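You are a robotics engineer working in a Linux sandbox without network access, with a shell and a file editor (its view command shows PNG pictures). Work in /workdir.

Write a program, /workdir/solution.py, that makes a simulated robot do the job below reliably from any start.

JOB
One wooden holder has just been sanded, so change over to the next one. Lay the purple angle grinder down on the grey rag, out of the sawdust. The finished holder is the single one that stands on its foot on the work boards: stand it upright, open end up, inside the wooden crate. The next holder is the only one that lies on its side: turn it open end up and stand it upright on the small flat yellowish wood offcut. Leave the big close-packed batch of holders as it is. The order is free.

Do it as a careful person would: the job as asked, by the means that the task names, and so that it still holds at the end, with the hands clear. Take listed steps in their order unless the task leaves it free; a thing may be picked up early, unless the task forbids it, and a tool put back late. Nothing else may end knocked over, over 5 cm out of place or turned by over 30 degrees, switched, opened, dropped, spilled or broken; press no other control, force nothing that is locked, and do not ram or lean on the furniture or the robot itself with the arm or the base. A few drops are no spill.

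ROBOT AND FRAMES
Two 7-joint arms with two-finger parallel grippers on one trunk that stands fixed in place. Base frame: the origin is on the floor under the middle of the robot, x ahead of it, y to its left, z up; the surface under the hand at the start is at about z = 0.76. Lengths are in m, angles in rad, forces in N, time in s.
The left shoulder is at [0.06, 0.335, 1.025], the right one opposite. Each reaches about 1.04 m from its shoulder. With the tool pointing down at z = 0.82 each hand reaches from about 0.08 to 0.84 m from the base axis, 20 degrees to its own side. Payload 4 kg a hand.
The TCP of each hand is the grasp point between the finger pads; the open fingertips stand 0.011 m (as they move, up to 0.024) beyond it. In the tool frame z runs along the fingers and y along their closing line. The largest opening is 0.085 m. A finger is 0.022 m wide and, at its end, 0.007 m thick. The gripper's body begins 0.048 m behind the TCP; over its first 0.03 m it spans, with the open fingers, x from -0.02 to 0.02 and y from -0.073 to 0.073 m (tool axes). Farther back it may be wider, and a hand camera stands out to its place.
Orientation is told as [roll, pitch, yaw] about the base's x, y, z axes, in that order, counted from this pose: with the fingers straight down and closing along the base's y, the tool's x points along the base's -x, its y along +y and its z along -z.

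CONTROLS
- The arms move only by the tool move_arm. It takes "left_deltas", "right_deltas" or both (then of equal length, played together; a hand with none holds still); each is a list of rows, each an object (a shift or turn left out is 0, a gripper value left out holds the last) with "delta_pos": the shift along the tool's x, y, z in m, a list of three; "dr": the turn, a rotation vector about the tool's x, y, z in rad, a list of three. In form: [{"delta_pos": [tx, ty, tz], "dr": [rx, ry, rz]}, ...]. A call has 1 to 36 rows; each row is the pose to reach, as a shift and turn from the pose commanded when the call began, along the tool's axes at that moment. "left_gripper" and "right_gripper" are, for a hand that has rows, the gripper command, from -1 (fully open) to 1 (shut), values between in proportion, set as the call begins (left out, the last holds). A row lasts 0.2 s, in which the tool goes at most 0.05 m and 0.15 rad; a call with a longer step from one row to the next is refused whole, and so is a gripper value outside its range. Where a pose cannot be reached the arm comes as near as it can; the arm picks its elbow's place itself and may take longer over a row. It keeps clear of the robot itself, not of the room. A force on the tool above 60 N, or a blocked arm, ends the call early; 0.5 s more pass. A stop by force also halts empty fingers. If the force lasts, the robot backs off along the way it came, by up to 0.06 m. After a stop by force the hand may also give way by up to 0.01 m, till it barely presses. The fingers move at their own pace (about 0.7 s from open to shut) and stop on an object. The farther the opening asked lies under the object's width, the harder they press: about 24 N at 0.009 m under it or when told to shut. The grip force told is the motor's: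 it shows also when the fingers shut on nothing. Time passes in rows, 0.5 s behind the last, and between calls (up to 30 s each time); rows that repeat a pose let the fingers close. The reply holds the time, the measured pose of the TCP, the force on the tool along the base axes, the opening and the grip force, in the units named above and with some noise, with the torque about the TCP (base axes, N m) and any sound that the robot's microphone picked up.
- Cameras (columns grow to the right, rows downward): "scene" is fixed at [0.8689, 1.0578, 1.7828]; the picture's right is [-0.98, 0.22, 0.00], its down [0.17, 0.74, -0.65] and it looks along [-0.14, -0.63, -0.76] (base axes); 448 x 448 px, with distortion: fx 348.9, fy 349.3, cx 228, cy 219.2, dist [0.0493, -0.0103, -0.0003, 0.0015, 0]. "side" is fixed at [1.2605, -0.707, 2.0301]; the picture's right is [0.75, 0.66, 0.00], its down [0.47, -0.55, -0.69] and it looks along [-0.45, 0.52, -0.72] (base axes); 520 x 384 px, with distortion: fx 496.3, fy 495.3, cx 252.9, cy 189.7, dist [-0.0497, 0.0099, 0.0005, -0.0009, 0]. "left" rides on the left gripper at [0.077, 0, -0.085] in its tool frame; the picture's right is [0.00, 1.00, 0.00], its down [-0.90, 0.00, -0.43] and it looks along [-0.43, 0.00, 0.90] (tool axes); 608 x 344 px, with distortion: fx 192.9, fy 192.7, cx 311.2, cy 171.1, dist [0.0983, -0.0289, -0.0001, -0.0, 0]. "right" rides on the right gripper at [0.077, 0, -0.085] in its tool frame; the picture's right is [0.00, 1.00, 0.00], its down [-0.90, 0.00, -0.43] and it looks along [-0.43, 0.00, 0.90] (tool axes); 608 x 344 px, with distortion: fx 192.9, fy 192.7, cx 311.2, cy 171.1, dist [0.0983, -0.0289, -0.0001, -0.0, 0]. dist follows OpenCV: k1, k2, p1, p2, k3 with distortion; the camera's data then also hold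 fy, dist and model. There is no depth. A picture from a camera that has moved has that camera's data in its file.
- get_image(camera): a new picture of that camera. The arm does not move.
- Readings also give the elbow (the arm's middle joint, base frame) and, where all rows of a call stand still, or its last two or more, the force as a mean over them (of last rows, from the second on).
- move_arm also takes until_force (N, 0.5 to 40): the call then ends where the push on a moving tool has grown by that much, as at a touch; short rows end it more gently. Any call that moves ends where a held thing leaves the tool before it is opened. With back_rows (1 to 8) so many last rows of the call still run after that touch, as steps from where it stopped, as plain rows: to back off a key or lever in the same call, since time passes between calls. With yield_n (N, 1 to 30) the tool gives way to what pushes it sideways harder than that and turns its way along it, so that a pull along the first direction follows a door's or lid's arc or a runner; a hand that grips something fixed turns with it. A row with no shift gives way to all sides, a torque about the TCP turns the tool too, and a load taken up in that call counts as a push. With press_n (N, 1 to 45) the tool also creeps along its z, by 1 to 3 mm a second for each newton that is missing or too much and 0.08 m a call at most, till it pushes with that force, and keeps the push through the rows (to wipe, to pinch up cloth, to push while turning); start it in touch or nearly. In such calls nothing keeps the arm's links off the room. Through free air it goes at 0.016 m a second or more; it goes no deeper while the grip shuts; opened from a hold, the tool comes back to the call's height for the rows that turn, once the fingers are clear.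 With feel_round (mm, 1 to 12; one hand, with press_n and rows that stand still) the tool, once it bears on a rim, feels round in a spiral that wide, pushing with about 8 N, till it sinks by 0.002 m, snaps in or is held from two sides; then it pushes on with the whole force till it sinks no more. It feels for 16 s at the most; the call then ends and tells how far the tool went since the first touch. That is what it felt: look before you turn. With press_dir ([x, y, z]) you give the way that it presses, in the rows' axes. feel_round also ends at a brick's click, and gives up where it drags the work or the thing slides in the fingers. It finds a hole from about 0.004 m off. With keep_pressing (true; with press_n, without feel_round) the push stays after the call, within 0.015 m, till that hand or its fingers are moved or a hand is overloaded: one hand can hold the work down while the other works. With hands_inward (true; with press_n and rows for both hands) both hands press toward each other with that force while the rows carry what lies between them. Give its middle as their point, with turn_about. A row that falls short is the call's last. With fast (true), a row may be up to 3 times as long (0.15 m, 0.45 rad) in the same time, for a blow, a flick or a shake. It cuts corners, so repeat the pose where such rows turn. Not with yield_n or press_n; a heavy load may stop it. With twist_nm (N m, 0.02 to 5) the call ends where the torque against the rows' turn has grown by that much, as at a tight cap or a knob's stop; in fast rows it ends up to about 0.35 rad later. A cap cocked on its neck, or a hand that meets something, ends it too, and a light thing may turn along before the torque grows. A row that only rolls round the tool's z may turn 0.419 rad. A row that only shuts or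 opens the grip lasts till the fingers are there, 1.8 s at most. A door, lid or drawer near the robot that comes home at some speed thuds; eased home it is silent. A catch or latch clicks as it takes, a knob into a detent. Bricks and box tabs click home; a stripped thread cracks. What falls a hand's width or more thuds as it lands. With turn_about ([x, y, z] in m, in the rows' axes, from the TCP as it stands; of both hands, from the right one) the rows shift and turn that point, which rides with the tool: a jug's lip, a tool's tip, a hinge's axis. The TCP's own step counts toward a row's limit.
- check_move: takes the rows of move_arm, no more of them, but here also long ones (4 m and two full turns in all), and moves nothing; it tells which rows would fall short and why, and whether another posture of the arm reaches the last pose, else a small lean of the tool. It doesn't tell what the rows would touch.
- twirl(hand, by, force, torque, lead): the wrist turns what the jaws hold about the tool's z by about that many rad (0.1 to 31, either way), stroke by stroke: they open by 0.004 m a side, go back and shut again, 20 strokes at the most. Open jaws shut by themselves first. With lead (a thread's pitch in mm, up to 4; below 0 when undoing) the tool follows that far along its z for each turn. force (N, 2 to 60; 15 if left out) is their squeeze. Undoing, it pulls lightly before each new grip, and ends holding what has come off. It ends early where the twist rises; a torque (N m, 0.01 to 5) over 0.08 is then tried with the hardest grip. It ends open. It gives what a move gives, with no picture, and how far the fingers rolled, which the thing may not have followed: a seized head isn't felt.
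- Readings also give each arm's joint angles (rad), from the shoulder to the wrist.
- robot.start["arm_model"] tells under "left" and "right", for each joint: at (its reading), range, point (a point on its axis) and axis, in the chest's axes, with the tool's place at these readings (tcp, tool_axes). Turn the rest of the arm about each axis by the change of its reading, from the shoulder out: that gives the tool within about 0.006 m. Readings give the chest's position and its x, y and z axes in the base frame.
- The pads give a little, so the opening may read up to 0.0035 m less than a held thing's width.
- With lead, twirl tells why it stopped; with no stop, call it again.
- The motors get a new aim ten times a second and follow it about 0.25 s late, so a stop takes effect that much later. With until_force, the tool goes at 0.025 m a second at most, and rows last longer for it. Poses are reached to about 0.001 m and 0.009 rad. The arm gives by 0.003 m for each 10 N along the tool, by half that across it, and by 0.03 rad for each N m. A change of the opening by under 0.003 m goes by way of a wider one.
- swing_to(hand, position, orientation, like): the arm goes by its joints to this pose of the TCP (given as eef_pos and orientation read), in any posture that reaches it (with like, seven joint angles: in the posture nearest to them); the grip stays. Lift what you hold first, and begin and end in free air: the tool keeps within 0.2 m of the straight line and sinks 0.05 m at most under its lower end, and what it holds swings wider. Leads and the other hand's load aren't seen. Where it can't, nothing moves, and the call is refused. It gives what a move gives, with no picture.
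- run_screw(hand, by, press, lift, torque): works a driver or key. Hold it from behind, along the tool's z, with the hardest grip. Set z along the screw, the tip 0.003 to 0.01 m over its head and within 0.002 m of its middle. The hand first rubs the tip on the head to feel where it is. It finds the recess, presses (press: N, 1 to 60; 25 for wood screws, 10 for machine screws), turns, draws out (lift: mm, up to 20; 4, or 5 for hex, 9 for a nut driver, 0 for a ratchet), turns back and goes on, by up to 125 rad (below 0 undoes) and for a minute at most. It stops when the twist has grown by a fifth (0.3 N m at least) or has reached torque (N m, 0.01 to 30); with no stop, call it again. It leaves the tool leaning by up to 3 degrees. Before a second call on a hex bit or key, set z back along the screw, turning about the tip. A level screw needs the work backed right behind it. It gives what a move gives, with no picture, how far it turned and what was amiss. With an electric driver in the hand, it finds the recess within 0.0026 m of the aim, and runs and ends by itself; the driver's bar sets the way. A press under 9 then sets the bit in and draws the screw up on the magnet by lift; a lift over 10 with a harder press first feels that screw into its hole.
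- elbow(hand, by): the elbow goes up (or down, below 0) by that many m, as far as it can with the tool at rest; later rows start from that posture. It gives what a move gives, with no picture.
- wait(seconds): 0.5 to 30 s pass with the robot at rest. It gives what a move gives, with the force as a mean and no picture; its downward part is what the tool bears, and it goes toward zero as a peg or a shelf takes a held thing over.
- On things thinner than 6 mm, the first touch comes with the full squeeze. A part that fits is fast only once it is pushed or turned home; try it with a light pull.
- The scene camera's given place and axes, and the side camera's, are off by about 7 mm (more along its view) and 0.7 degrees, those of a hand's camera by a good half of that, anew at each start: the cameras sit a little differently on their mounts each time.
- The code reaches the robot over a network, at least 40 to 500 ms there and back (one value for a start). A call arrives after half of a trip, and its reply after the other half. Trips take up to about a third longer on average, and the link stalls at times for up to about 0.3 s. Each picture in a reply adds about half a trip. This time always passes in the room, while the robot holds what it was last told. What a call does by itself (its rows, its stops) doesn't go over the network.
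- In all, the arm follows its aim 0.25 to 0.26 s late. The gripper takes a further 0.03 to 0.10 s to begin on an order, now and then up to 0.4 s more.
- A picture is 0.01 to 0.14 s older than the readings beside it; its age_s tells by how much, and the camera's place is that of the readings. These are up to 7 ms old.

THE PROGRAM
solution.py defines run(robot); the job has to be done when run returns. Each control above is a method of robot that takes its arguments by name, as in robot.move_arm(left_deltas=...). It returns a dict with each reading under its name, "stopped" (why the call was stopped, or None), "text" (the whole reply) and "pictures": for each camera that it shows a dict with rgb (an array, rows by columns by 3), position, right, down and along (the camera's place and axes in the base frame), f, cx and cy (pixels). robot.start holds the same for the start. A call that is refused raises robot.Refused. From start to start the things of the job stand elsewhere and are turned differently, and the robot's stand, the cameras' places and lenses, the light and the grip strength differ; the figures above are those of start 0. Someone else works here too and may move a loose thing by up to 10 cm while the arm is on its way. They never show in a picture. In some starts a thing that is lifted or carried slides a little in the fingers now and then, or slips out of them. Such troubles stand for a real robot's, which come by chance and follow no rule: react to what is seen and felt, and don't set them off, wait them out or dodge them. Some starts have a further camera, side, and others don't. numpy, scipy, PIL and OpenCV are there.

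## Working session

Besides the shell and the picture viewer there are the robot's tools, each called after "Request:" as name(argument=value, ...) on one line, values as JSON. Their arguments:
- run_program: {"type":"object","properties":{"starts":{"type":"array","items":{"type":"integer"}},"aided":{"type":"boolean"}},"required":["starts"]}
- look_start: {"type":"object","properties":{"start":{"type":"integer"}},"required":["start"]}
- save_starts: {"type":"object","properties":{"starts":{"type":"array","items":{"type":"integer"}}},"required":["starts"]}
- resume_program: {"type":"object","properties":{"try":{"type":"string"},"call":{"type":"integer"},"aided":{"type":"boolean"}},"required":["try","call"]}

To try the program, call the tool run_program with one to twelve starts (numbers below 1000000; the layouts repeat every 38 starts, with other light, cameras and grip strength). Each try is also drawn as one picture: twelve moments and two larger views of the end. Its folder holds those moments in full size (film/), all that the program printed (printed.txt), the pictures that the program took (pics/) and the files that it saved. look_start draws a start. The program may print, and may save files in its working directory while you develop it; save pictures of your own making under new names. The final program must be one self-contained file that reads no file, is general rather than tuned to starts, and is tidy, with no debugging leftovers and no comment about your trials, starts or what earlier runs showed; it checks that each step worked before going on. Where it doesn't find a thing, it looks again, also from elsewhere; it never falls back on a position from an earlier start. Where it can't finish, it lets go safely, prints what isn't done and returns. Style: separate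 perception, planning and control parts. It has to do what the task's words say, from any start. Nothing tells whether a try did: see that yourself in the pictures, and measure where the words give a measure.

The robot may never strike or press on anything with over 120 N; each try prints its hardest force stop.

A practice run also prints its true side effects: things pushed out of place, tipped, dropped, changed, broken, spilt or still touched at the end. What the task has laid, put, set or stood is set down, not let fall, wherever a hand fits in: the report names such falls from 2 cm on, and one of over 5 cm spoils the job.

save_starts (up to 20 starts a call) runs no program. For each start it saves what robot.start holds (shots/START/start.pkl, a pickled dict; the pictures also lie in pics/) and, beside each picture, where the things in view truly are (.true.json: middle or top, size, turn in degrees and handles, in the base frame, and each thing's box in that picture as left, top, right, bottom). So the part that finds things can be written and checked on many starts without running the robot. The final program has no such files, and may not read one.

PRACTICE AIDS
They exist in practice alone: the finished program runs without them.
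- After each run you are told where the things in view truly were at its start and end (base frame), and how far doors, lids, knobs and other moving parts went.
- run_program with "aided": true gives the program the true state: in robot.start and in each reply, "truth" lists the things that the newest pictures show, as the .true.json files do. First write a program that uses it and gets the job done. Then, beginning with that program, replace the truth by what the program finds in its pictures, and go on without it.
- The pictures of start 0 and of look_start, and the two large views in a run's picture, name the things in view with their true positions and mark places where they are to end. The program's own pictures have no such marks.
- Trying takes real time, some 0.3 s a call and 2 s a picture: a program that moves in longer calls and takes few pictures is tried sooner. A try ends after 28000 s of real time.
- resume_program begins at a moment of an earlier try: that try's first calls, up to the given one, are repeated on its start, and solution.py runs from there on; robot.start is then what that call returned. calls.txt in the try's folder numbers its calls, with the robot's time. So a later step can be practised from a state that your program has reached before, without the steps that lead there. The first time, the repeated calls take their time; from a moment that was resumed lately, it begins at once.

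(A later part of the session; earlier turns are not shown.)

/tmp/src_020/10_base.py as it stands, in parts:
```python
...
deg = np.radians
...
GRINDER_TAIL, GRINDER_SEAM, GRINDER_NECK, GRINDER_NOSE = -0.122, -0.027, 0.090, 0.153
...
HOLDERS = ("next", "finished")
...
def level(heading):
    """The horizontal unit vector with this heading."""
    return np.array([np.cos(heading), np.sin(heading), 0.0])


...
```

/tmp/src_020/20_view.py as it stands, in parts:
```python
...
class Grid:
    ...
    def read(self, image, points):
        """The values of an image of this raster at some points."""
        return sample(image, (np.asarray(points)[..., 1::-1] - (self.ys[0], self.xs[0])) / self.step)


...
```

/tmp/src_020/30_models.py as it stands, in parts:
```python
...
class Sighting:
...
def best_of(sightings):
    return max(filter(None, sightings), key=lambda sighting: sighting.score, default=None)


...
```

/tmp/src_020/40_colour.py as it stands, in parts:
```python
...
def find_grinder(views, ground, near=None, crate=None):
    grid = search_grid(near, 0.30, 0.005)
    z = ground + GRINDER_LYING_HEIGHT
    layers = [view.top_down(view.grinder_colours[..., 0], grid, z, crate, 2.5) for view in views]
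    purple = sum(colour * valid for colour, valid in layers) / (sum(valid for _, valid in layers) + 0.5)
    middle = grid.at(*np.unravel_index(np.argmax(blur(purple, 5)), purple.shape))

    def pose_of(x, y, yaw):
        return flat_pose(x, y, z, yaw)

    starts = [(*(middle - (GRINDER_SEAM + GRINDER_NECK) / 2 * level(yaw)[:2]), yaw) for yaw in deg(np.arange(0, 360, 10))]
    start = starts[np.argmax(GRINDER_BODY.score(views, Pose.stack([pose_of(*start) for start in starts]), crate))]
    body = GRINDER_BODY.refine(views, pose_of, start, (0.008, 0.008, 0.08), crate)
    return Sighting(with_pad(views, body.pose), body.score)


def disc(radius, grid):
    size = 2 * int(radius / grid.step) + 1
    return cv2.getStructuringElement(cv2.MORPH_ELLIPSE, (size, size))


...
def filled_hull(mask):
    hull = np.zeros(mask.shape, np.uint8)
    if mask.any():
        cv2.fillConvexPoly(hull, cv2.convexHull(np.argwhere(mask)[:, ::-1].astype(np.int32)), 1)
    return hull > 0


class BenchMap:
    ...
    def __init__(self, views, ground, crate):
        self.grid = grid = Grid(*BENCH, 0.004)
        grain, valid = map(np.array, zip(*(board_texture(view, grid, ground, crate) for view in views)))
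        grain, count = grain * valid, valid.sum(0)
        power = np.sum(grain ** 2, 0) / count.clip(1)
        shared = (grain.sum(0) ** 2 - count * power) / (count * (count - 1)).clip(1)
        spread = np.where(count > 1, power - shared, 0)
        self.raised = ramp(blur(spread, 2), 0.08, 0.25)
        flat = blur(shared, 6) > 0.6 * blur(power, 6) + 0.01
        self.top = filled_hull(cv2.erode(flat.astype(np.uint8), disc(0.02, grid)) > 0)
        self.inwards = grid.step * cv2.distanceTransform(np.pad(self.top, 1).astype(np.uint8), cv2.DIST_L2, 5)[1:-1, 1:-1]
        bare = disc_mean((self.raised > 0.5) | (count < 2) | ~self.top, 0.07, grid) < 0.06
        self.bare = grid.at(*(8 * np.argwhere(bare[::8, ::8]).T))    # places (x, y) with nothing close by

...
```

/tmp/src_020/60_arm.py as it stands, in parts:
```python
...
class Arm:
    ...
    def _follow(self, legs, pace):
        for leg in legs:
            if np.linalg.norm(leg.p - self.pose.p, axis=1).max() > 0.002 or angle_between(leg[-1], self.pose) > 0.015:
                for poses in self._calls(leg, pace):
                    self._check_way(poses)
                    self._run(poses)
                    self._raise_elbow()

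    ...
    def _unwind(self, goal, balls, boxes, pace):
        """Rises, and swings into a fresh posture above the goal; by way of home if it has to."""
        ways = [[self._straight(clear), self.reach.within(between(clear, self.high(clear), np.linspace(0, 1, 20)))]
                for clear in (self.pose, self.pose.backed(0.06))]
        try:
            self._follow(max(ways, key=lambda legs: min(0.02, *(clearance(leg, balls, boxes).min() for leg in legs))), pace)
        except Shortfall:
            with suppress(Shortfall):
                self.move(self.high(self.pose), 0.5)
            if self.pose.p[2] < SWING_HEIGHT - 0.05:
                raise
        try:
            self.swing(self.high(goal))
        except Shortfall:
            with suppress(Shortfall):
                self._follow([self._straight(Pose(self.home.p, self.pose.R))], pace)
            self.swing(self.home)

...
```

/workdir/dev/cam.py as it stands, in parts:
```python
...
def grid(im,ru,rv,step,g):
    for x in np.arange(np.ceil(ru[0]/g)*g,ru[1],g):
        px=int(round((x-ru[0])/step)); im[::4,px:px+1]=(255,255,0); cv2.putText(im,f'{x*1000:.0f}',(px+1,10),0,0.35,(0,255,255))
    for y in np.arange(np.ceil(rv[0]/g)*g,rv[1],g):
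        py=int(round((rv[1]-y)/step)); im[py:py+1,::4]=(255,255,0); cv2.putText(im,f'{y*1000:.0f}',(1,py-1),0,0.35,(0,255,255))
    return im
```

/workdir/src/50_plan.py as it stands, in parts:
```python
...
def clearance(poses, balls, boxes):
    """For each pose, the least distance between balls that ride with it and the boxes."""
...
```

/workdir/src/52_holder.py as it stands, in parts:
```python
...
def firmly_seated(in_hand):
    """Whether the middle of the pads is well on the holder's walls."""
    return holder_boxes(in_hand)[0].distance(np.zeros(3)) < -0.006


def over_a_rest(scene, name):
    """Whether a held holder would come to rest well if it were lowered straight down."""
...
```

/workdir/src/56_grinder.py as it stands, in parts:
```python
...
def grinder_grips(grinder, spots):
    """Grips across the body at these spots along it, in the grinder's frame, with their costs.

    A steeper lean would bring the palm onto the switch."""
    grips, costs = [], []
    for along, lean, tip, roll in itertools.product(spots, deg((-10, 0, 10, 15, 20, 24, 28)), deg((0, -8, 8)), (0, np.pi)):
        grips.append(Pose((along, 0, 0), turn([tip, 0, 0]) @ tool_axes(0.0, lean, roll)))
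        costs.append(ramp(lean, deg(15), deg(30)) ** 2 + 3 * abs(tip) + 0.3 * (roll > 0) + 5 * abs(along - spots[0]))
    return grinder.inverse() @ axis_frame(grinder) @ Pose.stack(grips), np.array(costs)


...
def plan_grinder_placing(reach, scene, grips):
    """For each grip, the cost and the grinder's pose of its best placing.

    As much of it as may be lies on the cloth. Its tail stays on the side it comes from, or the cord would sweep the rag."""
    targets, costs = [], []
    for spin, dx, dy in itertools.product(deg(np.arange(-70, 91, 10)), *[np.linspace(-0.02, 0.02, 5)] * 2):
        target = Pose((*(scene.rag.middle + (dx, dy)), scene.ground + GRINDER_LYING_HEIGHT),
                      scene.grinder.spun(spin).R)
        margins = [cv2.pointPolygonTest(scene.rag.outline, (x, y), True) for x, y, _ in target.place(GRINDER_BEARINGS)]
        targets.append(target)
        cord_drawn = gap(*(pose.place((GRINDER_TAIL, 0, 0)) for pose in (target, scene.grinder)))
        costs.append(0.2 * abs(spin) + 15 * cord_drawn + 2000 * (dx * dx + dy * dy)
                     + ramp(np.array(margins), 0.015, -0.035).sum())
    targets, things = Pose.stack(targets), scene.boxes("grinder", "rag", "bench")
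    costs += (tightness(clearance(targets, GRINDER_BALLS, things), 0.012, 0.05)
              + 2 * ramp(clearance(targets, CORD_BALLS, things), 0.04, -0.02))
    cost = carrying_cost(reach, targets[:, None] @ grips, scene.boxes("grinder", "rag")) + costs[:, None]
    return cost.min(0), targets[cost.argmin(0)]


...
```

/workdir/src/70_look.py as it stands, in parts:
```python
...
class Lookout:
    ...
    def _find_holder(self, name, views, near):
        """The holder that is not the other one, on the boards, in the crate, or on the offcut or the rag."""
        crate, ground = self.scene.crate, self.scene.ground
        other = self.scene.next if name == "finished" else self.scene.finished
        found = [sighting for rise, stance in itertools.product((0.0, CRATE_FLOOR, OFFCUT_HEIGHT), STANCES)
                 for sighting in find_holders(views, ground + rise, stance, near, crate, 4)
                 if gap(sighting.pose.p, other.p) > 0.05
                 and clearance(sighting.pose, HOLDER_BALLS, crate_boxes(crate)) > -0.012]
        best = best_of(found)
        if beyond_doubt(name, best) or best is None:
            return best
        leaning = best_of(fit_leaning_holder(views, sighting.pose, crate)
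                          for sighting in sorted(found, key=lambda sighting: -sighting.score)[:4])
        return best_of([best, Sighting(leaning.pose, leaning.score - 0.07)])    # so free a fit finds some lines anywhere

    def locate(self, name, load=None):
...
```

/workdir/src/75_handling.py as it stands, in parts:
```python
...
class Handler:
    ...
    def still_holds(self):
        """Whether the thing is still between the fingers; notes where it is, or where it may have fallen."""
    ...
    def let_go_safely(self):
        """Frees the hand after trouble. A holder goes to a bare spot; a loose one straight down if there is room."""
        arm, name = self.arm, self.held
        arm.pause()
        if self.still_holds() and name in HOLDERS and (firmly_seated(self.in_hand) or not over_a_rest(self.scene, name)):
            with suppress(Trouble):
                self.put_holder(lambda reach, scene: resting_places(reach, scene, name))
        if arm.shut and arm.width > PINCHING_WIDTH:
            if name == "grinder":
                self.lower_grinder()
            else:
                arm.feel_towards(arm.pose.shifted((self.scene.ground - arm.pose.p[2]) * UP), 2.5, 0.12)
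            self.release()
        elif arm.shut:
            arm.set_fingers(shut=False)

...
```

```bash
cd /workdir && python3 - <<'EOF'
def sub(f,a,b):
    s=open(f).read(); assert s.count(a)==1,(f,a,s.count(a)); open(f,'w').write(s.replace(a,b))
sub('src/40_colour.py','''    starts = [(*(middle - (GRINDER_SEAM + GRINDER_NECK) / 2 * level(yaw)[:2]), yaw) for yaw in deg(np.arange(0, 360, 10))]
''','''    ahead = (GRINDER_SEAM + GRINDER_NECK) / 2
    starts = [(*(middle - ahead * level(yaw)[:2]), yaw) for yaw in deg(np.arange(0, 360, 10))]
''')
sub('src/40_colour.py','''        self.top = filled_hull(cv2.erode(flat.astype(np.uint8), disc(0.02, grid)) > 0)
        self.inwards = grid.step * cv2.distanceTransform(np.pad(self.top, 1).astype(np.uint8), cv2.DIST_L2, 5)[1:-1, 1:-1]
''','''        self.top = filled_hull(cv2.erode(flat.astype(np.uint8), disc(0.02, grid)) > 0)
        framed = np.pad(self.top, 1).astype(np.uint8)
        self.inwards = grid.step * cv2.distanceTransform(framed, cv2.DIST_L2, 5)[1:-1, 1:-1]
''')
sub('src/56_grinder.py','''    grips, costs = [], []
    for along, lean, tip, roll in itertools.product(spots, deg((-10, 0, 10, 15, 20, 24, 28)), deg((0, -8, 8)), (0, np.pi)):
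''','''    grips, costs, leans = [], [], deg((-10, 0, 10, 15, 20, 24, 28))
    for along, lean, tip, roll in itertools.product(spots, leans, deg((0, -8, 8)), (0, np.pi)):
''')
sub('src/56_grinder.py','''    As much of it as may be lies on the cloth. Its tail stays on the side it comes from, or the cord would sweep the rag."""
''','''    As much of it as may be lies on the cloth. Its tail stays on the side that it comes from,
    or the cord would sweep the rag."""
''')
sub('src/60_arm.py','''        try:
            self._follow(max(ways, key=lambda legs: min(0.02, *(clearance(leg, balls, boxes).min() for leg in legs))), pace)
''','''        way = max(ways, key=lambda legs: min(0.02, *(clearance(leg, balls, boxes).min() for leg in legs)))
        try:
            self._follow(way, pace)
''')
sub('src/70_look.py','''        return best_of([best, Sighting(leaning.pose, leaning.score - 0.07)])    # so free a fit finds some lines anywhere
''','''        leaning.score -= 0.07    # so free a fit finds some lines anywhere
        return best_of([best, leaning])
''')
sub('src/75_handling.py','''        if self.still_holds() and name in HOLDERS and (firmly_seated(self.in_hand) or not over_a_rest(self.scene, name)):
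''','''        holds_holder = self.still_holds() and name in HOLDERS
        if holds_holder and (firmly_seated(self.in_hand) or not over_a_rest(self.scene, name)):
''')
EOF
./build.sh dev/rec.py; awk 'length>120{print FILENAME":"FNR": "length}' src/*.py
```

```text
2606 solution.py
```

Request:
run_program(starts=[58,59,60,61,63,76,77,79,82,83,87,91], aided=true)

```text
start 58: the program ran to its end; ended at 1235 s after 715 calls; force stops 0; side effects: none; picture: runs/023_start58/film.png
truly, at the start (base frame, m): angle grinder middle [0.764, -0.037, 0.816], turned -4.0 degrees; grey rag middle [0.6, 0.189, 0.795]; rough wooden holder middle [0.901, 0.11, 0.841], turned 68.0 degrees; crate top [0.933, 0.705, 0.794], turned 4.0 degrees; rough wooden holder middle [0.635, 0.82, 0.814], turned -160.0 degrees; wood offcut middle [0.552, 0.607, 0.793], turned 123.0 degrees; speed dial middle [0.689, -0.068, 0.807], turned to 90.0 degrees (shut 0.0, open 180.0); grinder switch middle [0.798, -0.046, 0.85], slid to -0.0 (shut 0.0, open 0.012)
truly, at the end (base frame, m): angle grinder middle [0.604, 0.185, 0.816], turned 45.0 degrees; grey rag middle [0.598, 0.189, 0.79]; rough wooden holder middle [0.927, 0.727, 0.853], turned -44.0 degrees; crate top [0.928, 0.709, 0.794], turned 6.0 degrees; rough wooden holder middle [0.551, 0.608, 0.863], turned -171.0 degrees; wood offcut middle [0.552, 0.607, 0.793], turned 123.0 degrees; sanded wooden holder middle [0.453, -0.454, 0.819], turned 91.0 degrees; sanded wooden holder middle [0.381, -0.44, 0.819], turned -89.0 degrees; sanded wooden holder middle [0.456, -0.535, 0.819], turned 0.0 degrees; sanded wooden holder middle [0.529, -0.461, 0.819], turned -180.0 degrees; sanded wooden holder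 middle [0.453, -0.374, 0.819], turned 179.0 degrees; sanded wooden holder middle [0.384, -0.526, 0.819], turned 0.0 degrees; sanded wooden holder middle [0.533, -0.537, 0.819], turned -90.0 degrees; sanded wooden holder middle [0.461, -0.613, 0.819], turned -91.0 degrees; sanded wooden holder middle [0.605, -0.452, 0.819], turned -90.0 degrees; sanded wooden holder middle [0.388, -0.607, 0.819], turned -90.0 degrees
truly, parts that move: speed dial turns from 0 (shut) to 180 (open) degrees: 90 at the start, 90 to 90 on the way, 90 at the end; grinder switch slides from 0 (shut) to 12 (open) mm: -0 at the start, -0 to -0 on the way, -0 at the end; sanding pad turns from 0 (shut) to 360 (open) degrees: -0 at the start, -159.3 to 0.5 on the way, -159.3 at the end; spindle lock button slides from 0 (shut) to 4 (open) mm: -0 at the start, -0 to -0 on the way, -0 at the end
47 Trouble with standing the finished holder in the crate: the holder has slid to the ends of the fingers.
97    STOP 97 move_arm stopped in row 10 (left hand): the held thing left the tool; the commanded pose is now the measured one
97    SOUND 97 heard thud
97 Trouble with standing the finished holder in the crate: the arm was stopped: stopped in row 10 (left hand): the held thing left the tool; the commanded pose is now the measured one.
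170    STOP 170 move_arm stopped in row 18 (left hand): the held thing left the tool; the commanded pose is now the measured one
170 Trouble with standing the finished holder in the crate: the arm was stopped: stopped in row 18 (left hand): the held thing left the tool; the commanded pose is now the measured one.
189 Putting off standing the finished holder in the crate: the holder or the crate's floor is out of reach, and drawing the crate nearer does not help.
544    STOP 544 move_arm stopped in row 8 (left hand): the held thing left the tool; the commanded pose is now the measured one
544 Trouble with standing the finished holder in the crate: the arm was stopped: stopped in row 8 (left hand): the held thing left the tool; the commanded pose is now the measured one.
612    STOP 612 move_arm stopped in row 11 (left hand): the held thing left the tool; the commanded pose is now the measured one
612    SOUND 612 heard thud
612 Trouble with standing the finished holder in the crate: the arm was stopped: stopped in row 11 (left hand): the held thing left the tool; the commanded pose is now the measured one.

start 59: the program ran to its end; ended at 927 s after 528 calls; force stops 0; side effects: none; picture: runs/023_start59/film.png
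truly, at the start (base frame, m): angle grinder middle [0.764, -0.038, 0.816], turned -4.0 degrees; grey rag middle [0.6, 0.189, 0.795]; rough wooden holder middle [1.052, 0.161, 0.841], turned -113.0 degrees; rough wooden holder middle [0.635, 0.82, 0.814], turned -160.0 degrees; wood offcut middle [0.369, 0.655, 0.793], turned -134.0 degrees; sanded wooden holder middle [0.529, -0.461, 0.819], turned -180.0 degrees; sanded wooden holder middle [0.453, -0.454, 0.819], turned 91.0 degrees; sanded wooden holder middle [0.533, -0.537, 0.819], turned -90.0 degrees; sanded wooden holder middle [0.456, -0.535, 0.819], turned 0.0 degrees; sanded wooden holder middle [0.605, -0.452, 0.819], turned -90.0 degrees; sanded wooden holder middle [0.453, -0.374, 0.819], turned 179.0 degrees; sanded wooden holder middle [0.611, -0.533, 0.819], turned 0.0 degrees; sanded wooden holder middle [0.381, -0.44, 0.819], turned -89.0 degrees; sanded wooden holder middle [0.384, -0.526, 0.819], turned 0.0 degrees; sanded wooden holder middle [0.54, -0.62, 0.819], turned 180.0 degrees; sanded wooden holder middle [0.461, -0.613, 0.819], turned -91.0 degrees
truly, at the end (base frame, m): angle grinder middle [0.603, 0.181, 0.816], turned 42.0 degrees; grey rag middle [0.597, 0.188, 0.79]; rough wooden holder middle [0.98, 0.568, 0.853], turned -56.0 degrees; crate top [0.979, 0.547, 0.794], turned -6.0 degrees; rough wooden holder middle [0.37, 0.654, 0.863], turned 121.0 degrees; wood offcut middle [0.369, 0.655, 0.793], turned -134.0 degrees; sanded wooden holder middle [0.453, -0.454, 0.819], turned 91.0 degrees; sanded wooden holder middle [0.381, -0.44, 0.819], turned -89.0 degrees; sanded wooden holder middle [0.456, -0.535, 0.819], turned 0.0 degrees; sanded wooden holder middle [0.529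, -0.461, 0.819], turned -180.0 degrees; sanded wooden holder middle [0.453, -0.374, 0.819], turned 179.0 degrees; sanded wooden holder middle [0.384, -0.526, 0.819], turned 0.0 degrees; sanded wooden holder middle [0.533, -0.537, 0.819], turned -90.0 degrees; sanded wooden holder middle [0.461, -0.613, 0.819], turned -91.0 degrees; sanded wooden holder middle [0.605, -0.452, 0.819], turned -90.0 degrees; sanded wooden holder middle [0.388, -0.607, 0.819], turned -90.0 degrees
truly, parts that move: sanding pad turns from 0 (shut) to 360 (open) degrees: -0 at the start, -199.4 to 0.1 on the way, -199.4 at the end; grinder switch slides from 0 (shut) to 12 (open) mm: -0 at the start, -0 to -0 on the way, -0 at the end; speed dial turns from 0 (shut) to 180 (open) degrees: 90 at the start, 90 to 90 on the way, 90 at the end; spindle lock button slides from 0 (shut) to 4 (open) mm: -0 at the start, -0 to -0 on the way, -0 at the end
42 Trouble with standing the finished holder in the crate: the finished holder is no longer where it was.
86 Trouble with standing the finished holder in the crate: the holder cannot be put there as it is held.
162    STOP 162 move_arm stopped in row 2 (left hand): the held thing left the tool; the commanded pose is now the measured one
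162 Trouble with standing the finished holder in the crate: the arm was stopped: stopped in row 2 (left hand): the held thing left the tool; the commanded pose is now the measured one.
324    STOP 324 move_arm stopped in row 7 (left hand): the held thing left the tool; the commanded pose is now the measured one
324    SOUND 324 heard thud
324 Trouble with standing the next holder on the offcut: the arm was stopped: stopped in row 7 (left hand): the held thing left the tool; the commanded pose is now the measured one.

start 60: the program ran to its end; ended at 586 s after 359 calls; force stops 0; side effects: none; picture: runs/023_start60/film.png
truly, at the start (base frame, m): angle grinder middle [0.814, -0.038, 0.816], turned -4.0 degrees; grey rag middle [0.65, 0.189, 0.795]; rough wooden holder middle [0.928, 0.226, 0.841], turned -32.0 degrees; crate top [0.911, 0.599, 0.794], turned -92.0 degrees; rough wooden holder middle [0.685, 0.82, 0.814], turned -160.0 degrees; wood offcut middle [0.428, 0.756, 0.793], turned -27.0 degrees; speed dial middle [0.739, -0.068, 0.807], turned to 90.0 degrees (shut 0.0, open 180.0)
truly, at the end (base frame, m): angle grinder middle [0.646, 0.174, 0.817], turned 40.0 degrees; grey rag middle [0.647, 0.187, 0.791]; rough wooden holder middle [0.947, 0.535, 0.853], turned 13.0 degrees; crate top [0.911, 0.599, 0.794], turned -92.0 degrees; rough wooden holder middle [0.428, 0.752, 0.863], turned -154.0 degrees; wood offcut middle [0.428, 0.756, 0.793], turned -27.0 degrees; sanded wooden holder middle [0.431, -0.44, 0.819], turned -89.0 degrees; sanded wooden holder middle [0.503, -0.454, 0.819], turned 91.0 degrees; sanded wooden holder middle [0.434, -0.526, 0.819], turned 0.0 degrees; sanded wooden holder middle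 [0.506, -0.535, 0.819], turned 0.0 degrees; sanded wooden holder middle [0.503, -0.374, 0.819], turned 179.0 degrees; sanded wooden holder middle [0.579, -0.461, 0.819], turned -180.0 degrees; sanded wooden holder middle [0.438, -0.607, 0.819], turned -90.0 degrees; sanded wooden holder middle [0.583, -0.537, 0.819], turned -90.0 degrees; sanded wooden holder middle [0.511, -0.613, 0.819], turned -91.0 degrees; sanded wooden holder middle [0.655, -0.452, 0.819], turned -90.0 degrees
truly, parts that move: speed dial turns from 0 (shut) to 180 (open) degrees: 90 at the start, 90 to 90 on the way, 90 at the end; sanding pad turns from 0 (shut) to 360 (open) degrees: -0 at the start, -305.9 to -0 on the way, -305.9 at the end; grinder switch slides from 0 (shut) to 12 (open) mm: -0 at the start, -0 to -0 on the way, -0 at the end; spindle lock button slides from 0 (shut) to 4 (open) mm: -0 at the start, -0 to -0 on the way, -0 at the end
48 Trouble with standing the finished holder in the crate: the finished holder is no longer where it was.

start 61: the program ran to its end; ended at 633 s after 394 calls; force stops 0; side effects: none; picture: runs/023_start61/film.png
truly, at the start (base frame, m): angle grinder middle [0.764, -0.088, 0.816], turned -4.0 degrees; grey rag middle [0.6, 0.139, 0.795]; rough wooden holder middle [1.031, 0.145, 0.841], turned -131.0 degrees; rough wooden holder middle [0.635, 0.77, 0.814], turned -160.0 degrees; wood offcut middle [0.443, 0.593, 0.793], turned 4.0 degrees; speed dial middle [0.689, -0.118, 0.807], turned to 90.0 degrees (shut 0.0, open 180.0)
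truly, at the end (base frame, m): angle grinder middle [0.596, 0.144, 0.816], turned 45.0 degrees; grey rag middle [0.599, 0.139, 0.789]; rough wooden holder middle [0.957, 0.587, 0.853], turned -72.0 degrees; crate top [0.947, 0.63, 0.794], turned 78.0 degrees; rough wooden holder middle [0.442, 0.594, 0.863], turned -176.0 degrees; wood offcut middle [0.443, 0.593, 0.793], turned 4.0 degrees; sanded wooden holder middle [0.453, -0.424, 0.819], turned 179.0 degrees; sanded wooden holder middle [0.453, -0.504, 0.819], turned 91.0 degrees; sanded wooden holder middle [0.381, -0.49, 0.819], turned -89.0 degrees; sanded wooden holder middle [0.529, -0.511, 0.819], turned -180.0 degrees; sanded wooden holder middle [0.456, -0.585, 0.819], turned 0.0 degrees; sanded wooden holder middle [0.384, -0.576, 0.819], turned 0.0 degrees; sanded wooden holder middle [0.533, -0.587, 0.819], turned -90.0 degrees; sanded wooden holder middle [0.605, -0.502, 0.819], turned -90.0 degrees; sanded wooden holder middle [0.611, -0.583, 0.819], turned 0.0 degrees; sanded wooden holder middle [0.461, -0.663, 0.819], turned -91.0 degrees
truly, parts that move: speed dial turns from 0 (shut) to 180 (open) degrees: 90 at the start, 90 to 90 on the way, 90 at the end; sanding pad turns from 0 (shut) to 360 (open) degrees: -0 at the start, -115.1 to 0.3 on the way, -115.1 at the end; grinder switch slides from 0 (shut) to 12 (open) mm: -0 at the start, -0 to -0 on the way, -0 at the end; spindle lock button slides from 0 (shut) to 4 (open) mm: -0 at the start, -0 to -0 on the way, -0 at the end

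start 63: the program ran to its end; ended at 547 s after 279 calls; force stops 0; side effects: none; picture: runs/023_start63/film.png
truly, at the start (base frame, m): angle grinder middle [0.764, -0.038, 0.816], turned -4.0 degrees; grey rag middle [0.6, 0.189, 0.795]; rough wooden holder middle [1.06, 0.198, 0.841], turned 68.0 degrees; crate top [0.905, 0.527, 0.794], turned 0.0 degrees; rough wooden holder middle [0.635, 0.82, 0.814], turned -160.0 degrees; wood offcut middle [0.492, 0.569, 0.793], turned 8.0 degrees; sanded wooden holder middle [0.381, -0.44, 0.819], turned -89.0 degrees; sanded wooden holder middle [0.453, -0.454, 0.819], turned 91.0 degrees; sanded wooden holder middle [0.453, -0.374, 0.819], turned 179.0 degrees; sanded wooden holder middle [0.384, -0.526, 0.819], turned 0.0 degrees; sanded wooden holder middle [0.456, -0.535, 0.819], turned 0.0 degrees; sanded wooden holder middle [0.529, -0.461, 0.819], turned -180.0 degrees; sanded wooden holder middle [0.388, -0.607, 0.819], turned -90.0 degrees; sanded wooden holder middle [0.533, -0.537, 0.819], turned -90.0 degrees; sanded wooden holder middle [0.461, -0.613, 0.819], turned -91.0 degrees; sanded wooden holder middle [0.605, -0.452, 0.819], turned -90.0 degrees
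truly, at the end (base frame, m): angle grinder middle [0.597, 0.183, 0.816], turned 54.0 degrees; grey rag middle [0.598, 0.189, 0.789]; rough wooden holder middle [1.119, 0.207, 0.841], turned 64.0 degrees; crate top [0.905, 0.527, 0.794], turned 0.0 degrees; rough wooden holder middle [0.49, 0.569, 0.863], turned -172.0 degrees; wood offcut middle [0.492, 0.569, 0.793], turned 8.0 degrees; sanded wooden holder middle [0.453, -0.454, 0.819], turned 91.0 degrees; sanded wooden holder middle [0.381, -0.44, 0.819], turned -89.0 degrees; sanded wooden holder middle [0.456, -0.535, 0.819], turned 0.0 degrees; sanded wooden holder middle [0.529, -0.461, 0.819], turned -180.0 degrees; sanded wooden holder middle [0.453, -0.374, 0.819], turned 179.0 degrees; sanded wooden holder middle [0.384, -0.526, 0.819], turned 0.0 degrees; sanded wooden holder middle [0.533, -0.537, 0.819], turned -90.0 degrees; sanded wooden holder middle [0.461, -0.613, 0.819], turned -91.0 degrees; sanded wooden holder middle [0.605, -0.452, 0.819], turned -90.0 degrees; sanded wooden holder middle [0.388, -0.607, 0.819], turned -90.0 degrees
truly, parts that move: sanding pad turns from 0 (shut) to 360 (open) degrees: -0 at the start, -142.9 to -0 on the way, -142.4 at the end; grinder switch slides from 0 (shut) to 12 (open) mm: -0 at the start, -0 to -0 on the way, -0 at the end; speed dial turns from 0 (shut) to 180 (open) degrees: 90 at the start, 90 to 90 on the way, 90 at the end; spindle lock button slides from 0 (shut) to 4 (open) mm: -0 at the start, -0 to -0 on the way, -0 at the end
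44 Trouble with standing the finished holder in the crate: the finished holder is no longer where it was.
66 Putting off standing the finished holder in the crate: the holder or the crate's floor is out of reach, and drawing the crate nearer does not help.
250 Putting off standing the finished holder in the crate: the holder or the crate's floor is out of reach, and drawing the crate nearer does not help.
261 Putting off standing the finished holder in the crate: the holder or the crate's floor is out of reach, and drawing the crate nearer does not help.
279 Not done: standing the finished holder in the crate.

start 76: the program ran to its end; ended at 1045 s after 499 calls; force stops 0; side effects: rough tipped; picture: runs/023_start76/film.png
truly, at the start (base frame, m): angle grinder middle [0.764, -0.038, 0.816], turned -4.0 degrees; grey rag middle [0.6, 0.189, 0.795]; rough wooden holder middle [1.019, 0.22, 0.841], turned -29.0 degrees; crate top [0.883, 0.653, 0.794], turned 83.0 degrees; rough wooden holder middle [0.635, 0.82, 0.814], turned -160.0 degrees; wood offcut middle [0.509, 0.427, 0.793], turned -111.0 degrees; sanded wooden holder middle [0.381, -0.44, 0.819], turned -89.0 degrees; sanded wooden holder middle [0.453, -0.454, 0.819], turned 91.0 degrees; sanded wooden holder middle [0.453, -0.374, 0.819], turned 179.0 degrees; sanded wooden holder middle [0.384, -0.526, 0.819], turned 0.0 degrees; sanded wooden holder middle [0.456, -0.535, 0.819], turned 0.0 degrees; sanded wooden holder middle [0.529, -0.461, 0.819], turned -180.0 degrees; sanded wooden holder middle [0.388, -0.607, 0.819], turned -90.0 degrees; sanded wooden holder middle [0.533, -0.537, 0.819], turned -90.0 degrees; sanded wooden holder middle [0.461, -0.613,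 0.819], turned -91.0 degrees; sanded wooden holder middle [0.605, -0.452, 0.819], turned -90.0 degrees
truly, at the end (base frame, m): angle grinder middle [0.601, 0.178, 0.816], turned 42.0 degrees; grey rag middle [0.598, 0.188, 0.791]; rough wooden holder middle [1.143, 0.353, 0.814], turned 82.0 degrees; crate top [0.883, 0.653, 0.794], turned 83.0 degrees; rough wooden holder middle [0.51, 0.426, 0.863], turned 159.0 degrees; wood offcut middle [0.509, 0.427, 0.793], turned -111.0 degrees; sanded wooden holder middle [0.453, -0.454, 0.819], turned 91.0 degrees; sanded wooden holder middle [0.381, -0.44, 0.819], turned -89.0 degrees; sanded wooden holder middle [0.456, -0.535, 0.819], turned 0.0 degrees; sanded wooden holder middle [0.529, -0.461, 0.819], turned -180.0 degrees; sanded wooden holder middle [0.453, -0.374, 0.819], turned 179.0 degrees; sanded wooden holder middle [0.384, -0.526, 0.819], turned 0.0 degrees; sanded wooden holder middle [0.533, -0.537, 0.819], turned -90.0 degrees; sanded wooden holder middle [0.461, -0.613, 0.819], turned -91.0 degrees; sanded wooden holder middle [0.605, -0.452, 0.819], turned -90.0 degrees; sanded wooden holder middle [0.388, -0.607, 0.819], turned -90.0 degrees
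truly, parts that move: sanding pad turns from 0 (shut) to 360 (open) degrees: -0 at the start, -172.2 to 0.2 on the way, -172.2 at the end; grinder switch slides from 0 (shut) to 12 (open) mm: -0 at the start, -0 to -0 on the way, -0 at the end; speed dial turns from 0 (shut) to 180 (open) degrees: 90 at the start, 90 to 90 on the way, 90 at the end; spindle lock button slides from 0 (shut) to 4 (open) mm: -0 at the start, -0 to -0 on the way, -0 at the end
55 Trouble with standing the finished holder in the crate: the finished holder has slipped out of the fingers.
114 Trouble with standing the finished holder in the crate: the holder cannot be put there as it is held.
119    STOP 119 move_arm stopped in row 16 (left hand): the held thing left the tool; the commanded pose is now the measured one
119    SOUND 119 heard thud, thud
183 Putting off standing the finished holder in the crate: the holder or the crate's floor is out of reach, and drawing the crate nearer does not help.
246    STOP 246 move_arm stopped in row 13 (left hand): the held thing left the tool; the commanded pose is now the measured one
246 Trouble with standing the next holder on the offcut: the arm was stopped: stopped in row 13 (left hand): the held thing left the tool; the commanded pose is now the measured one.
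480 Putting off standing the finished holder in the crate: the holder or the crate's floor is out of reach, and drawing the crate nearer does not help.
489 Putting off standing the finished holder in the crate: the holder or the crate's floor is out of reach, and drawing the crate nearer does not help.
499 Not done: standing the finished holder in the crate.

start 77: the program ran to its end; ended at 513 s after 262 calls; force stops 0; side effects: none; picture: runs/023_start77/film.png
truly, at the start (base frame, m): angle grinder middle [0.764, -0.038, 0.816], turned -4.0 degrees; grey rag middle [0.6, 0.189, 0.795]; rough wooden holder middle [0.98, 0.189, 0.841], turned 22.0 degrees; crate top [0.972, 0.514, 0.794], turned 173.0 degrees; rough wooden holder middle [0.635, 0.82, 0.814], turned -160.0 degrees; wood offcut middle [0.453, 0.491, 0.793], turned -57.0 degrees; speed dial middle [0.689, -0.068, 0.807], turned to 90.0 degrees (shut 0.0, open 180.0)
truly, at the end (base frame, m): angle grinder middle [0.598, 0.18, 0.816], turned 44.0 degrees; grey rag middle [0.598, 0.188, 0.79]; rough wooden holder middle [0.977, 0.555, 0.853], turned 32.0 degrees; crate top [0.972, 0.514, 0.794], turned 173.0 degrees; rough wooden holder middle [0.451, 0.493, 0.863], turned 33.0 degrees; wood offcut middle [0.453, 0.491, 0.793], turned -57.0 degrees; sanded wooden holder middle [0.453, -0.454, 0.819], turned 91.0 degrees; sanded wooden holder middle [0.381, -0.44, 0.819], turned -89.0 degrees; sanded wooden holder middle [0.456, -0.535, 0.819], turned 0.0 degrees; sanded wooden holder middle [0.529, -0.461, 0.819], turned -180.0 degrees; sanded wooden holder middle [0.453, -0.374, 0.819], turned 179.0 degrees; sanded wooden holder middle [0.384, -0.526, 0.819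], turned 0.0 degrees; sanded wooden holder middle [0.533, -0.537, 0.819], turned -90.0 degrees; sanded wooden holder middle [0.461, -0.613, 0.819], turned -91.0 degrees; sanded wooden holder middle [0.605, -0.452, 0.819], turned -90.0 degrees; sanded wooden holder middle [0.388, -0.607, 0.819], turned -90.0 degrees
truly, parts that move: speed dial turns from 0 (shut) to 180 (open) degrees: 90 at the start, 90 to 90 on the way, 90 at the end; sanding pad turns from 0 (shut) to 360 (open) degrees: -0 at the start, -211.2 to 0.2 on the way, -211.1 at the end; grinder switch slides from 0 (shut) to 12 (open) mm: -0 at the start, -0 to -0 on the way, -0 at the end; spindle lock button slides from 0 (shut) to 4 (open) mm: -0 at the start, -0 to -0 on the way, -0 at the end

start 79: the program ran to its end; ended at 569 s after 313 calls; force stops 0; side effects: none; picture: runs/023_start79/film.png
truly, at the start (base frame, m): angle grinder middle [0.764, -0.038, 0.816], turned -4.0 degrees; grey rag middle [0.6, 0.189, 0.795]; rough wooden holder middle [0.868, 0.124, 0.841], turned -29.0 degrees; crate top [0.812, 0.523, 0.794], turned -163.0 degrees; rough wooden holder middle [0.635, 0.82, 0.814], turned -160.0 degrees; wood offcut middle [0.502, 0.76, 0.793], turned -35.0 degrees; speed dial middle [0.689, -0.068, 0.807], turned to 90.0 degrees (shut 0.0, open 180.0); grinder switch middle [0.798, -0.046, 0.85], slid to -0.0 (shut 0.0, open 0.012); wooden crate middle [0.812, 0.523, 0.887], turned -163.0 degrees
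truly, at the end (base frame, m): angle grinder middle [0.614, 0.177, 0.816], turned 16.0 degrees; grey rag middle [0.599, 0.189, 0.791]; rough wooden holder middle [0.837, 0.508, 0.853], turned -6.0 degrees; crate top [0.812, 0.523, 0.794], turned -163.0 degrees; rough wooden holder middle [0.503, 0.757, 0.863], turned 57.0 degrees; wood offcut middle [0.502, 0.76, 0.793], turned -35.0 degrees; sanded wooden holder middle [0.453, -0.454, 0.819], turned 91.0 degrees; sanded wooden holder middle [0.381, -0.44, 0.819], turned -89.0 degrees; sanded wooden holder middle [0.456, -0.535, 0.819], turned 0.0 degrees; sanded wooden holder middle [0.529, -0.461, 0.819], turned -180.0 degrees; sanded wooden holder middle [0.453, -0.374, 0.819], turned 179.0 degrees; sanded wooden holder middle [0.384, -0.526, 0.819], turned 0.0 degrees; sanded wooden holder middle [0.533, -0.537, 0.819], turned -90.0 degrees; sanded wooden holder middle [0.461, -0.613, 0.819], turned -91.0 degrees; sanded wooden holder middle [0.605, -0.452, 0.819], turned -90.0 degrees; sanded wooden holder middle [0.388, -0.607, 0.819], turned -90.0 degrees
truly, parts that move: speed dial turns from 0 (shut) to 180 (open) degrees: 90 at the start, 90 to 90 on the way, 90 at the end; grinder switch slides from 0 (shut) to 12 (open) mm: -0 at the start, -0 to -0 on the way, -0 at the end; sanding pad turns from 0 (shut) to 360 (open) degrees: -0 at the start, -166.8 to 0.1 on the way, -166.8 at the end; spindle lock button slides from 0 (shut) to 4 (open) mm: -0 at the start, -0 to -0 on the way, -0 at the end
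47 Trouble with standing the finished holder in the crate: the finished holder is no longer where it was.

start 82: the program ran to its end; ended at 830 s after 452 calls; force stops 0; side effects: none; picture: runs/023_start82/film.png
truly, at the start (base frame, m): angle grinder middle [0.764, -0.038, 0.816], turned -4.0 degrees; grey rag middle [0.6, 0.189, 0.795]; rough wooden holder middle [0.9, 0.118, 0.841], turned -168.0 degrees; crate top [0.944, 0.486, 0.794], turned -126.0 degrees; rough wooden holder middle [0.635, 0.82, 0.814], turned -160.0 degrees; wood offcut middle [0.466, 0.545, 0.793], turned 177.0 degrees; sanded wooden holder middle [0.529, -0.461, 0.819], turned -180.0 degrees; sanded wooden holder middle [0.533, -0.537, 0.819], turned -90.0 degrees; sanded wooden holder middle [0.453, -0.454, 0.819], turned 91.0 degrees; sanded wooden holder middle [0.456, -0.535, 0.819], turned 0.0 degrees; sanded wooden holder middle [0.605, -0.452, 0.819], turned -90.0 degrees; sanded wooden holder middle [0.611, -0.533, 0.819], turned 0.0 degrees; sanded wooden holder middle [0.453, -0.374, 0.819], turned 179.0 degrees; sanded wooden holder middle [0.384, -0.526, 0.819], turned 0.0 degrees; sanded wooden holder middle [0.381, -0.44, 0.819], turned -89.0 degrees; sanded wooden holder middle [0.461, -0.613, 0.819], turned -91.0 degrees
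truly, at the end (base frame, m): angle grinder middle [0.598, 0.184, 0.816], turned 44.0 degrees; grey rag middle [0.597, 0.186, 0.79]; rough wooden holder middle [0.964, 0.446, 0.853], turned 97.0 degrees; crate top [0.944, 0.486, 0.794], turned -126.0 degrees; rough wooden holder middle [0.466, 0.541, 0.863], turned 177.0 degrees; wood offcut middle [0.466, 0.545, 0.793], turned 177.0 degrees; sanded wooden holder middle [0.453, -0.454, 0.819], turned 91.0 degrees; sanded wooden holder middle [0.381, -0.44, 0.819], turned -89.0 degrees; sanded wooden holder middle [0.456, -0.535, 0.819], turned 0.0 degrees; sanded wooden holder middle [0.529, -0.461, 0.819], turned -180.0 degrees; sanded wooden holder middle [0.453, -0.374, 0.819], turned 179.0 degrees; sanded wooden holder middle [0.384, -0.526, 0.819], turned 0.0 degrees; sanded wooden holder middle [0.533, -0.537, 0.819], turned -90.0 degrees; sanded wooden holder middle [0.461, -0.613, 0.819], turned -91.0 degrees; sanded wooden holder middle [0.605, -0.452, 0.819], turned -90.0 degrees; sanded wooden holder middle [0.388, -0.607, 0.819], turned -90.0 degrees
truly, parts that move: sanding pad turns from 0 (shut) to 360 (open) degrees: -0 at the start, -165.4 to 0.2 on the way, -164.5 at the end; grinder switch slides from 0 (shut) to 12 (open) mm: -0 at the start, -0 to -0 on the way, -0 at the end; speed dial turns from 0 (shut) to 180 (open) degrees: 90 at the start, 90 to 90 on the way, 90 at the end; spindle lock button slides from 0 (shut) to 4 (open) mm: -0 at the start, -0 to -0 on the way, -0 at the end
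35 Trouble with standing the finished holder in the crate: the finished holder is no longer where it was.
80    STOP 80 move_arm stopped in row 10 (left hand): the held thing left the tool; the commanded pose is now the measured one
80    SOUND 80 heard thud
80 Trouble with standing the finished holder in the crate: the arm was stopped: stopped in row 10 (left hand): the held thing left the tool; the commanded pose is now the measured one.
117    STOP 117 move_arm stopped in row 10 (left hand): the held thing left the tool; the commanded pose is now the measured one
117    SOUND 117 heard thud
117 Trouble with standing the finished holder in the crate: the arm was stopped: stopped in row 10 (left hand): the held thing left the tool; the commanded pose is now the measured one.
223 Trouble with standing the next holder on the offcut: the holder has slid to the ends of the fingers.
263 Trouble with standing the next holder on the offcut: the holder has slid to the ends of the fingers.

start 83: the program ran to its end; ended at 402 s after 253 calls; force stops 0; side effects: none; picture: runs/023_start83/film.png
truly, at the start (base frame, m): angle grinder middle [0.764, -0.038, 0.816], turned -4.0 degrees; grey rag middle [0.6, 0.189, 0.795]; rough wooden holder middle [0.942, 0.142, 0.841], turned 29.0 degrees; crate top [0.95, 0.538, 0.794], turned -31.0 degrees; rough wooden holder middle [0.635, 0.82, 0.814], turned -160.0 degrees; wood offcut middle [0.365, 0.488, 0.793], turned -120.0 degrees; sanded wooden holder middle [0.529, -0.461, 0.819], turned -180.0 degrees; sanded wooden holder middle [0.453, -0.454, 0.819], turned 91.0 degrees; sanded wooden holder middle [0.533, -0.537, 0.819], turned -90.0 degrees; sanded wooden holder middle [0.456, -0.535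, 0.819], turned 0.0 degrees; sanded wooden holder middle [0.605, -0.452, 0.819], turned -90.0 degrees; sanded wooden holder middle [0.611, -0.533, 0.819], turned 0.0 degrees; sanded wooden holder middle [0.453, -0.374, 0.819], turned 179.0 degrees; sanded wooden holder middle [0.381, -0.44, 0.819], turned -89.0 degrees; sanded wooden holder middle [0.384, -0.526, 0.819], turned 0.0 degrees; sanded wooden holder middle [0.461, -0.613, 0.819], turned -91.0 degrees
truly, at the end (base frame, m): angle grinder middle [0.599, 0.178, 0.816], turned 44.0 degrees; grey rag middle [0.598, 0.188, 0.79]; rough wooden holder middle [0.957, 0.582, 0.853], turned 15.0 degrees; crate top [0.95, 0.538, 0.794], turned -31.0 degrees; rough wooden holder middle [0.366, 0.488, 0.863], turned -173.0 degrees; wood offcut middle [0.365, 0.488, 0.793], turned -120.0 degrees; sanded wooden holder middle [0.453, -0.454, 0.819], turned 91.0 degrees; sanded wooden holder middle [0.381, -0.44, 0.819], turned -89.0 degrees; sanded wooden holder middle [0.456, -0.535, 0.819], turned 0.0 degrees; sanded wooden holder middle [0.529, -0.461, 0.819], turned -180.0 degrees; sanded wooden holder middle [0.453, -0.374, 0.819], turned 179.0 degrees; sanded wooden holder middle [0.384, -0.526, 0.819], turned 0.0 degrees; sanded wooden holder middle [0.533, -0.537, 0.819], turned -90.0 degrees; sanded wooden holder middle [0.461, -0.613, 0.819], turned -91.0 degrees; sanded wooden holder middle [0.605, -0.452, 0.819], turned -90.0 degrees; sanded wooden holder middle [0.388, -0.607, 0.819], turned -90.0 degrees
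truly, parts that move: sanding pad turns from 0 (shut) to 360 (open) degrees: -0 at the start, -183 to 0.1 on the way, -182.3 at the end; grinder switch slides from 0 (shut) to 12 (open) mm: -0 at the start, -0 to -0 on the way, -0 at the end; speed dial turns from 0 (shut) to 180 (open) degrees: 90 at the start, 90 to 90 on the way, 90 at the end; spindle lock button slides from 0 (shut) to 4 (open) mm: -0 at the start, -0 to -0 on the way, -0 at the end

start 87: the program ran to its end; ended at 406 s after 255 calls; force stops 0; side effects: none; picture: runs/023_start87/film.png
truly, at the start (base frame, m): angle grinder middle [0.764, -0.038, 0.816], turned -4.0 degrees; grey rag middle [0.6, 0.189, 0.795]; rough wooden holder middle [0.854, 0.098, 0.841], turned -174.0 degrees; crate top [0.923, 0.375, 0.794], turned -179.0 degrees; rough wooden holder middle [0.635, 0.82, 0.814], turned -160.0 degrees; wood offcut middle [0.336, 0.435, 0.793], turned 70.0 degrees; speed dial middle [0.689, -0.068, 0.807], turned to 90.0 degrees (shut 0.0, open 180.0)
truly, at the end (base frame, m): angle grinder middle [0.6, 0.185, 0.816], turned 65.0 degrees; grey rag middle [0.599, 0.188, 0.789]; rough wooden holder middle [0.901, 0.373, 0.853], turned -178.0 degrees; crate top [0.923, 0.375, 0.794], turned -179.0 degrees; rough wooden holder middle [0.337, 0.434, 0.863], turned -171.0 degrees; wood offcut middle [0.336, 0.435, 0.793], turned 70.0 degrees; sanded wooden holder middle [0.453, -0.454, 0.819], turned 91.0 degrees; sanded wooden holder middle [0.381, -0.44, 0.819], turned -89.0 degrees; sanded wooden holder middle [0.456, -0.535, 0.819], turned 0.0 degrees; sanded wooden holder middle [0.529, -0.461, 0.819], turned -180.0 degrees; sanded wooden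 holder middle [0.453, -0.374, 0.819], turned 179.0 degrees; sanded wooden holder middle [0.384, -0.526, 0.819], turned 0.0 degrees; sanded wooden holder middle [0.533, -0.537, 0.819], turned -90.0 degrees; sanded wooden holder middle [0.461, -0.613, 0.819], turned -91.0 degrees; sanded wooden holder middle [0.605, -0.452, 0.819], turned -90.0 degrees; mounted sanding disc middle [0.582, 0.321, 0.832], turned -109.0 degrees
truly, parts that move: speed dial turns from 0 (shut) to 180 (open) degrees: 90 at the start, 90 to 90 on the way, 90 at the end; sanding pad turns from 0 (shut) to 360 (open) degrees: -0 at the start, -138.9 to -0 on the way, -138.6 at the end; grinder switch slides from 0 (shut) to 12 (open) mm: -0 at the start, -0 to -0 on the way, -0 at the end; spindle lock button slides from 0 (shut) to 4 (open) mm: -0 at the start, -0 to -0 on the way, -0 at the end

start 91: the program ran to its end; ended at 548 s after 291 calls; force stops 0; side effects: none; picture: runs/023_start91/film.png
truly, at the start (base frame, m): angle grinder middle [0.764, -0.038, 0.816], turned -4.0 degrees; grey rag middle [0.6, 0.189, 0.795]; rough wooden holder middle [0.877, 0.132, 0.841], turned 39.0 degrees; crate top [0.925, 0.457, 0.794], turned 102.0 degrees; rough wooden holder middle [0.635, 0.82, 0.814], turned -160.0 degrees; wood offcut middle [0.361, 0.374, 0.793], turned 131.0 degrees; sanded wooden holder middle [0.529, -0.461, 0.819], turned -180.0 degrees; sanded wooden holder middle [0.533, -0.537, 0.819], turned -90.0 degrees; sanded wooden holder middle [0.453, -0.454, 0.819], turned 91.0 degrees; sanded wooden holder middle [0.456, -0.535, 0.819], turned 0.0 degrees; sanded wooden holder middle [0.605, -0.452, 0.819], turned -90.0 degrees;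 sanded wooden holder middle [0.611, -0.533, 0.819], turned 0.0 degrees; sanded wooden holder middle [0.453, -0.374, 0.819], turned 179.0 degrees; sanded wooden holder middle [0.384, -0.526, 0.819], turned 0.0 degrees; sanded wooden holder middle [0.461, -0.613, 0.819], turned -91.0 degrees; sanded wooden holder middle [0.381, -0.44, 0.819], turned -89.0 degrees
truly, at the end (base frame, m): angle grinder middle [0.6, 0.18, 0.816], turned 45.0 degrees; grey rag middle [0.598, 0.189, 0.79]; rough wooden holder middle [0.94, 0.48, 0.853], turned 9.0 degrees; crate top [0.925, 0.457, 0.794], turned 102.0 degrees; rough wooden holder middle [0.365, 0.369, 0.863], turned 27.0 degrees; wood offcut middle [0.361, 0.374, 0.793], turned 131.0 degrees; sanded wooden holder middle [0.453, -0.454, 0.819], turned 91.0 degrees; sanded wooden holder middle [0.381, -0.44, 0.819], turned -89.0 degrees; sanded wooden holder middle [0.456, -0.535, 0.819], turned 0.0 degrees; sanded wooden holder middle [0.529, -0.461, 0.819], turned -180.0 degrees; sanded wooden holder middle [0.453, -0.374, 0.819], turned 179.0 degrees; sanded wooden holder middle [0.384, -0.526, 0.819], turned 0.0 degrees; sanded wooden holder middle [0.533, -0.537, 0.819], turned -90.0 degrees; sanded wooden holder middle [0.461, -0.613, 0.819], turned -91.0 degrees; sanded wooden holder middle [0.605, -0.452, 0.819], turned -90.0 degrees; sanded wooden holder middle [0.388, -0.607, 0.819], turned -90.0 degrees
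truly, parts that move: sanding pad turns from 0 (shut) to 360 (open) degrees: -0 at the start, -171.4 to 0.4 on the way, -171.4 at the end; grinder switch slides from 0 (shut) to 12 (open) mm: -0 at the start, -0 to -0 on the way, -0 at the end; speed dial turns from 0 (shut) to 180 (open) degrees: 90 at the start, 90 to 90 on the way, 90 at the end; spindle lock button slides from 0 (shut) to 4 (open) mm: -0 at the start, -0 to -0 on the way, -0 at the end
```

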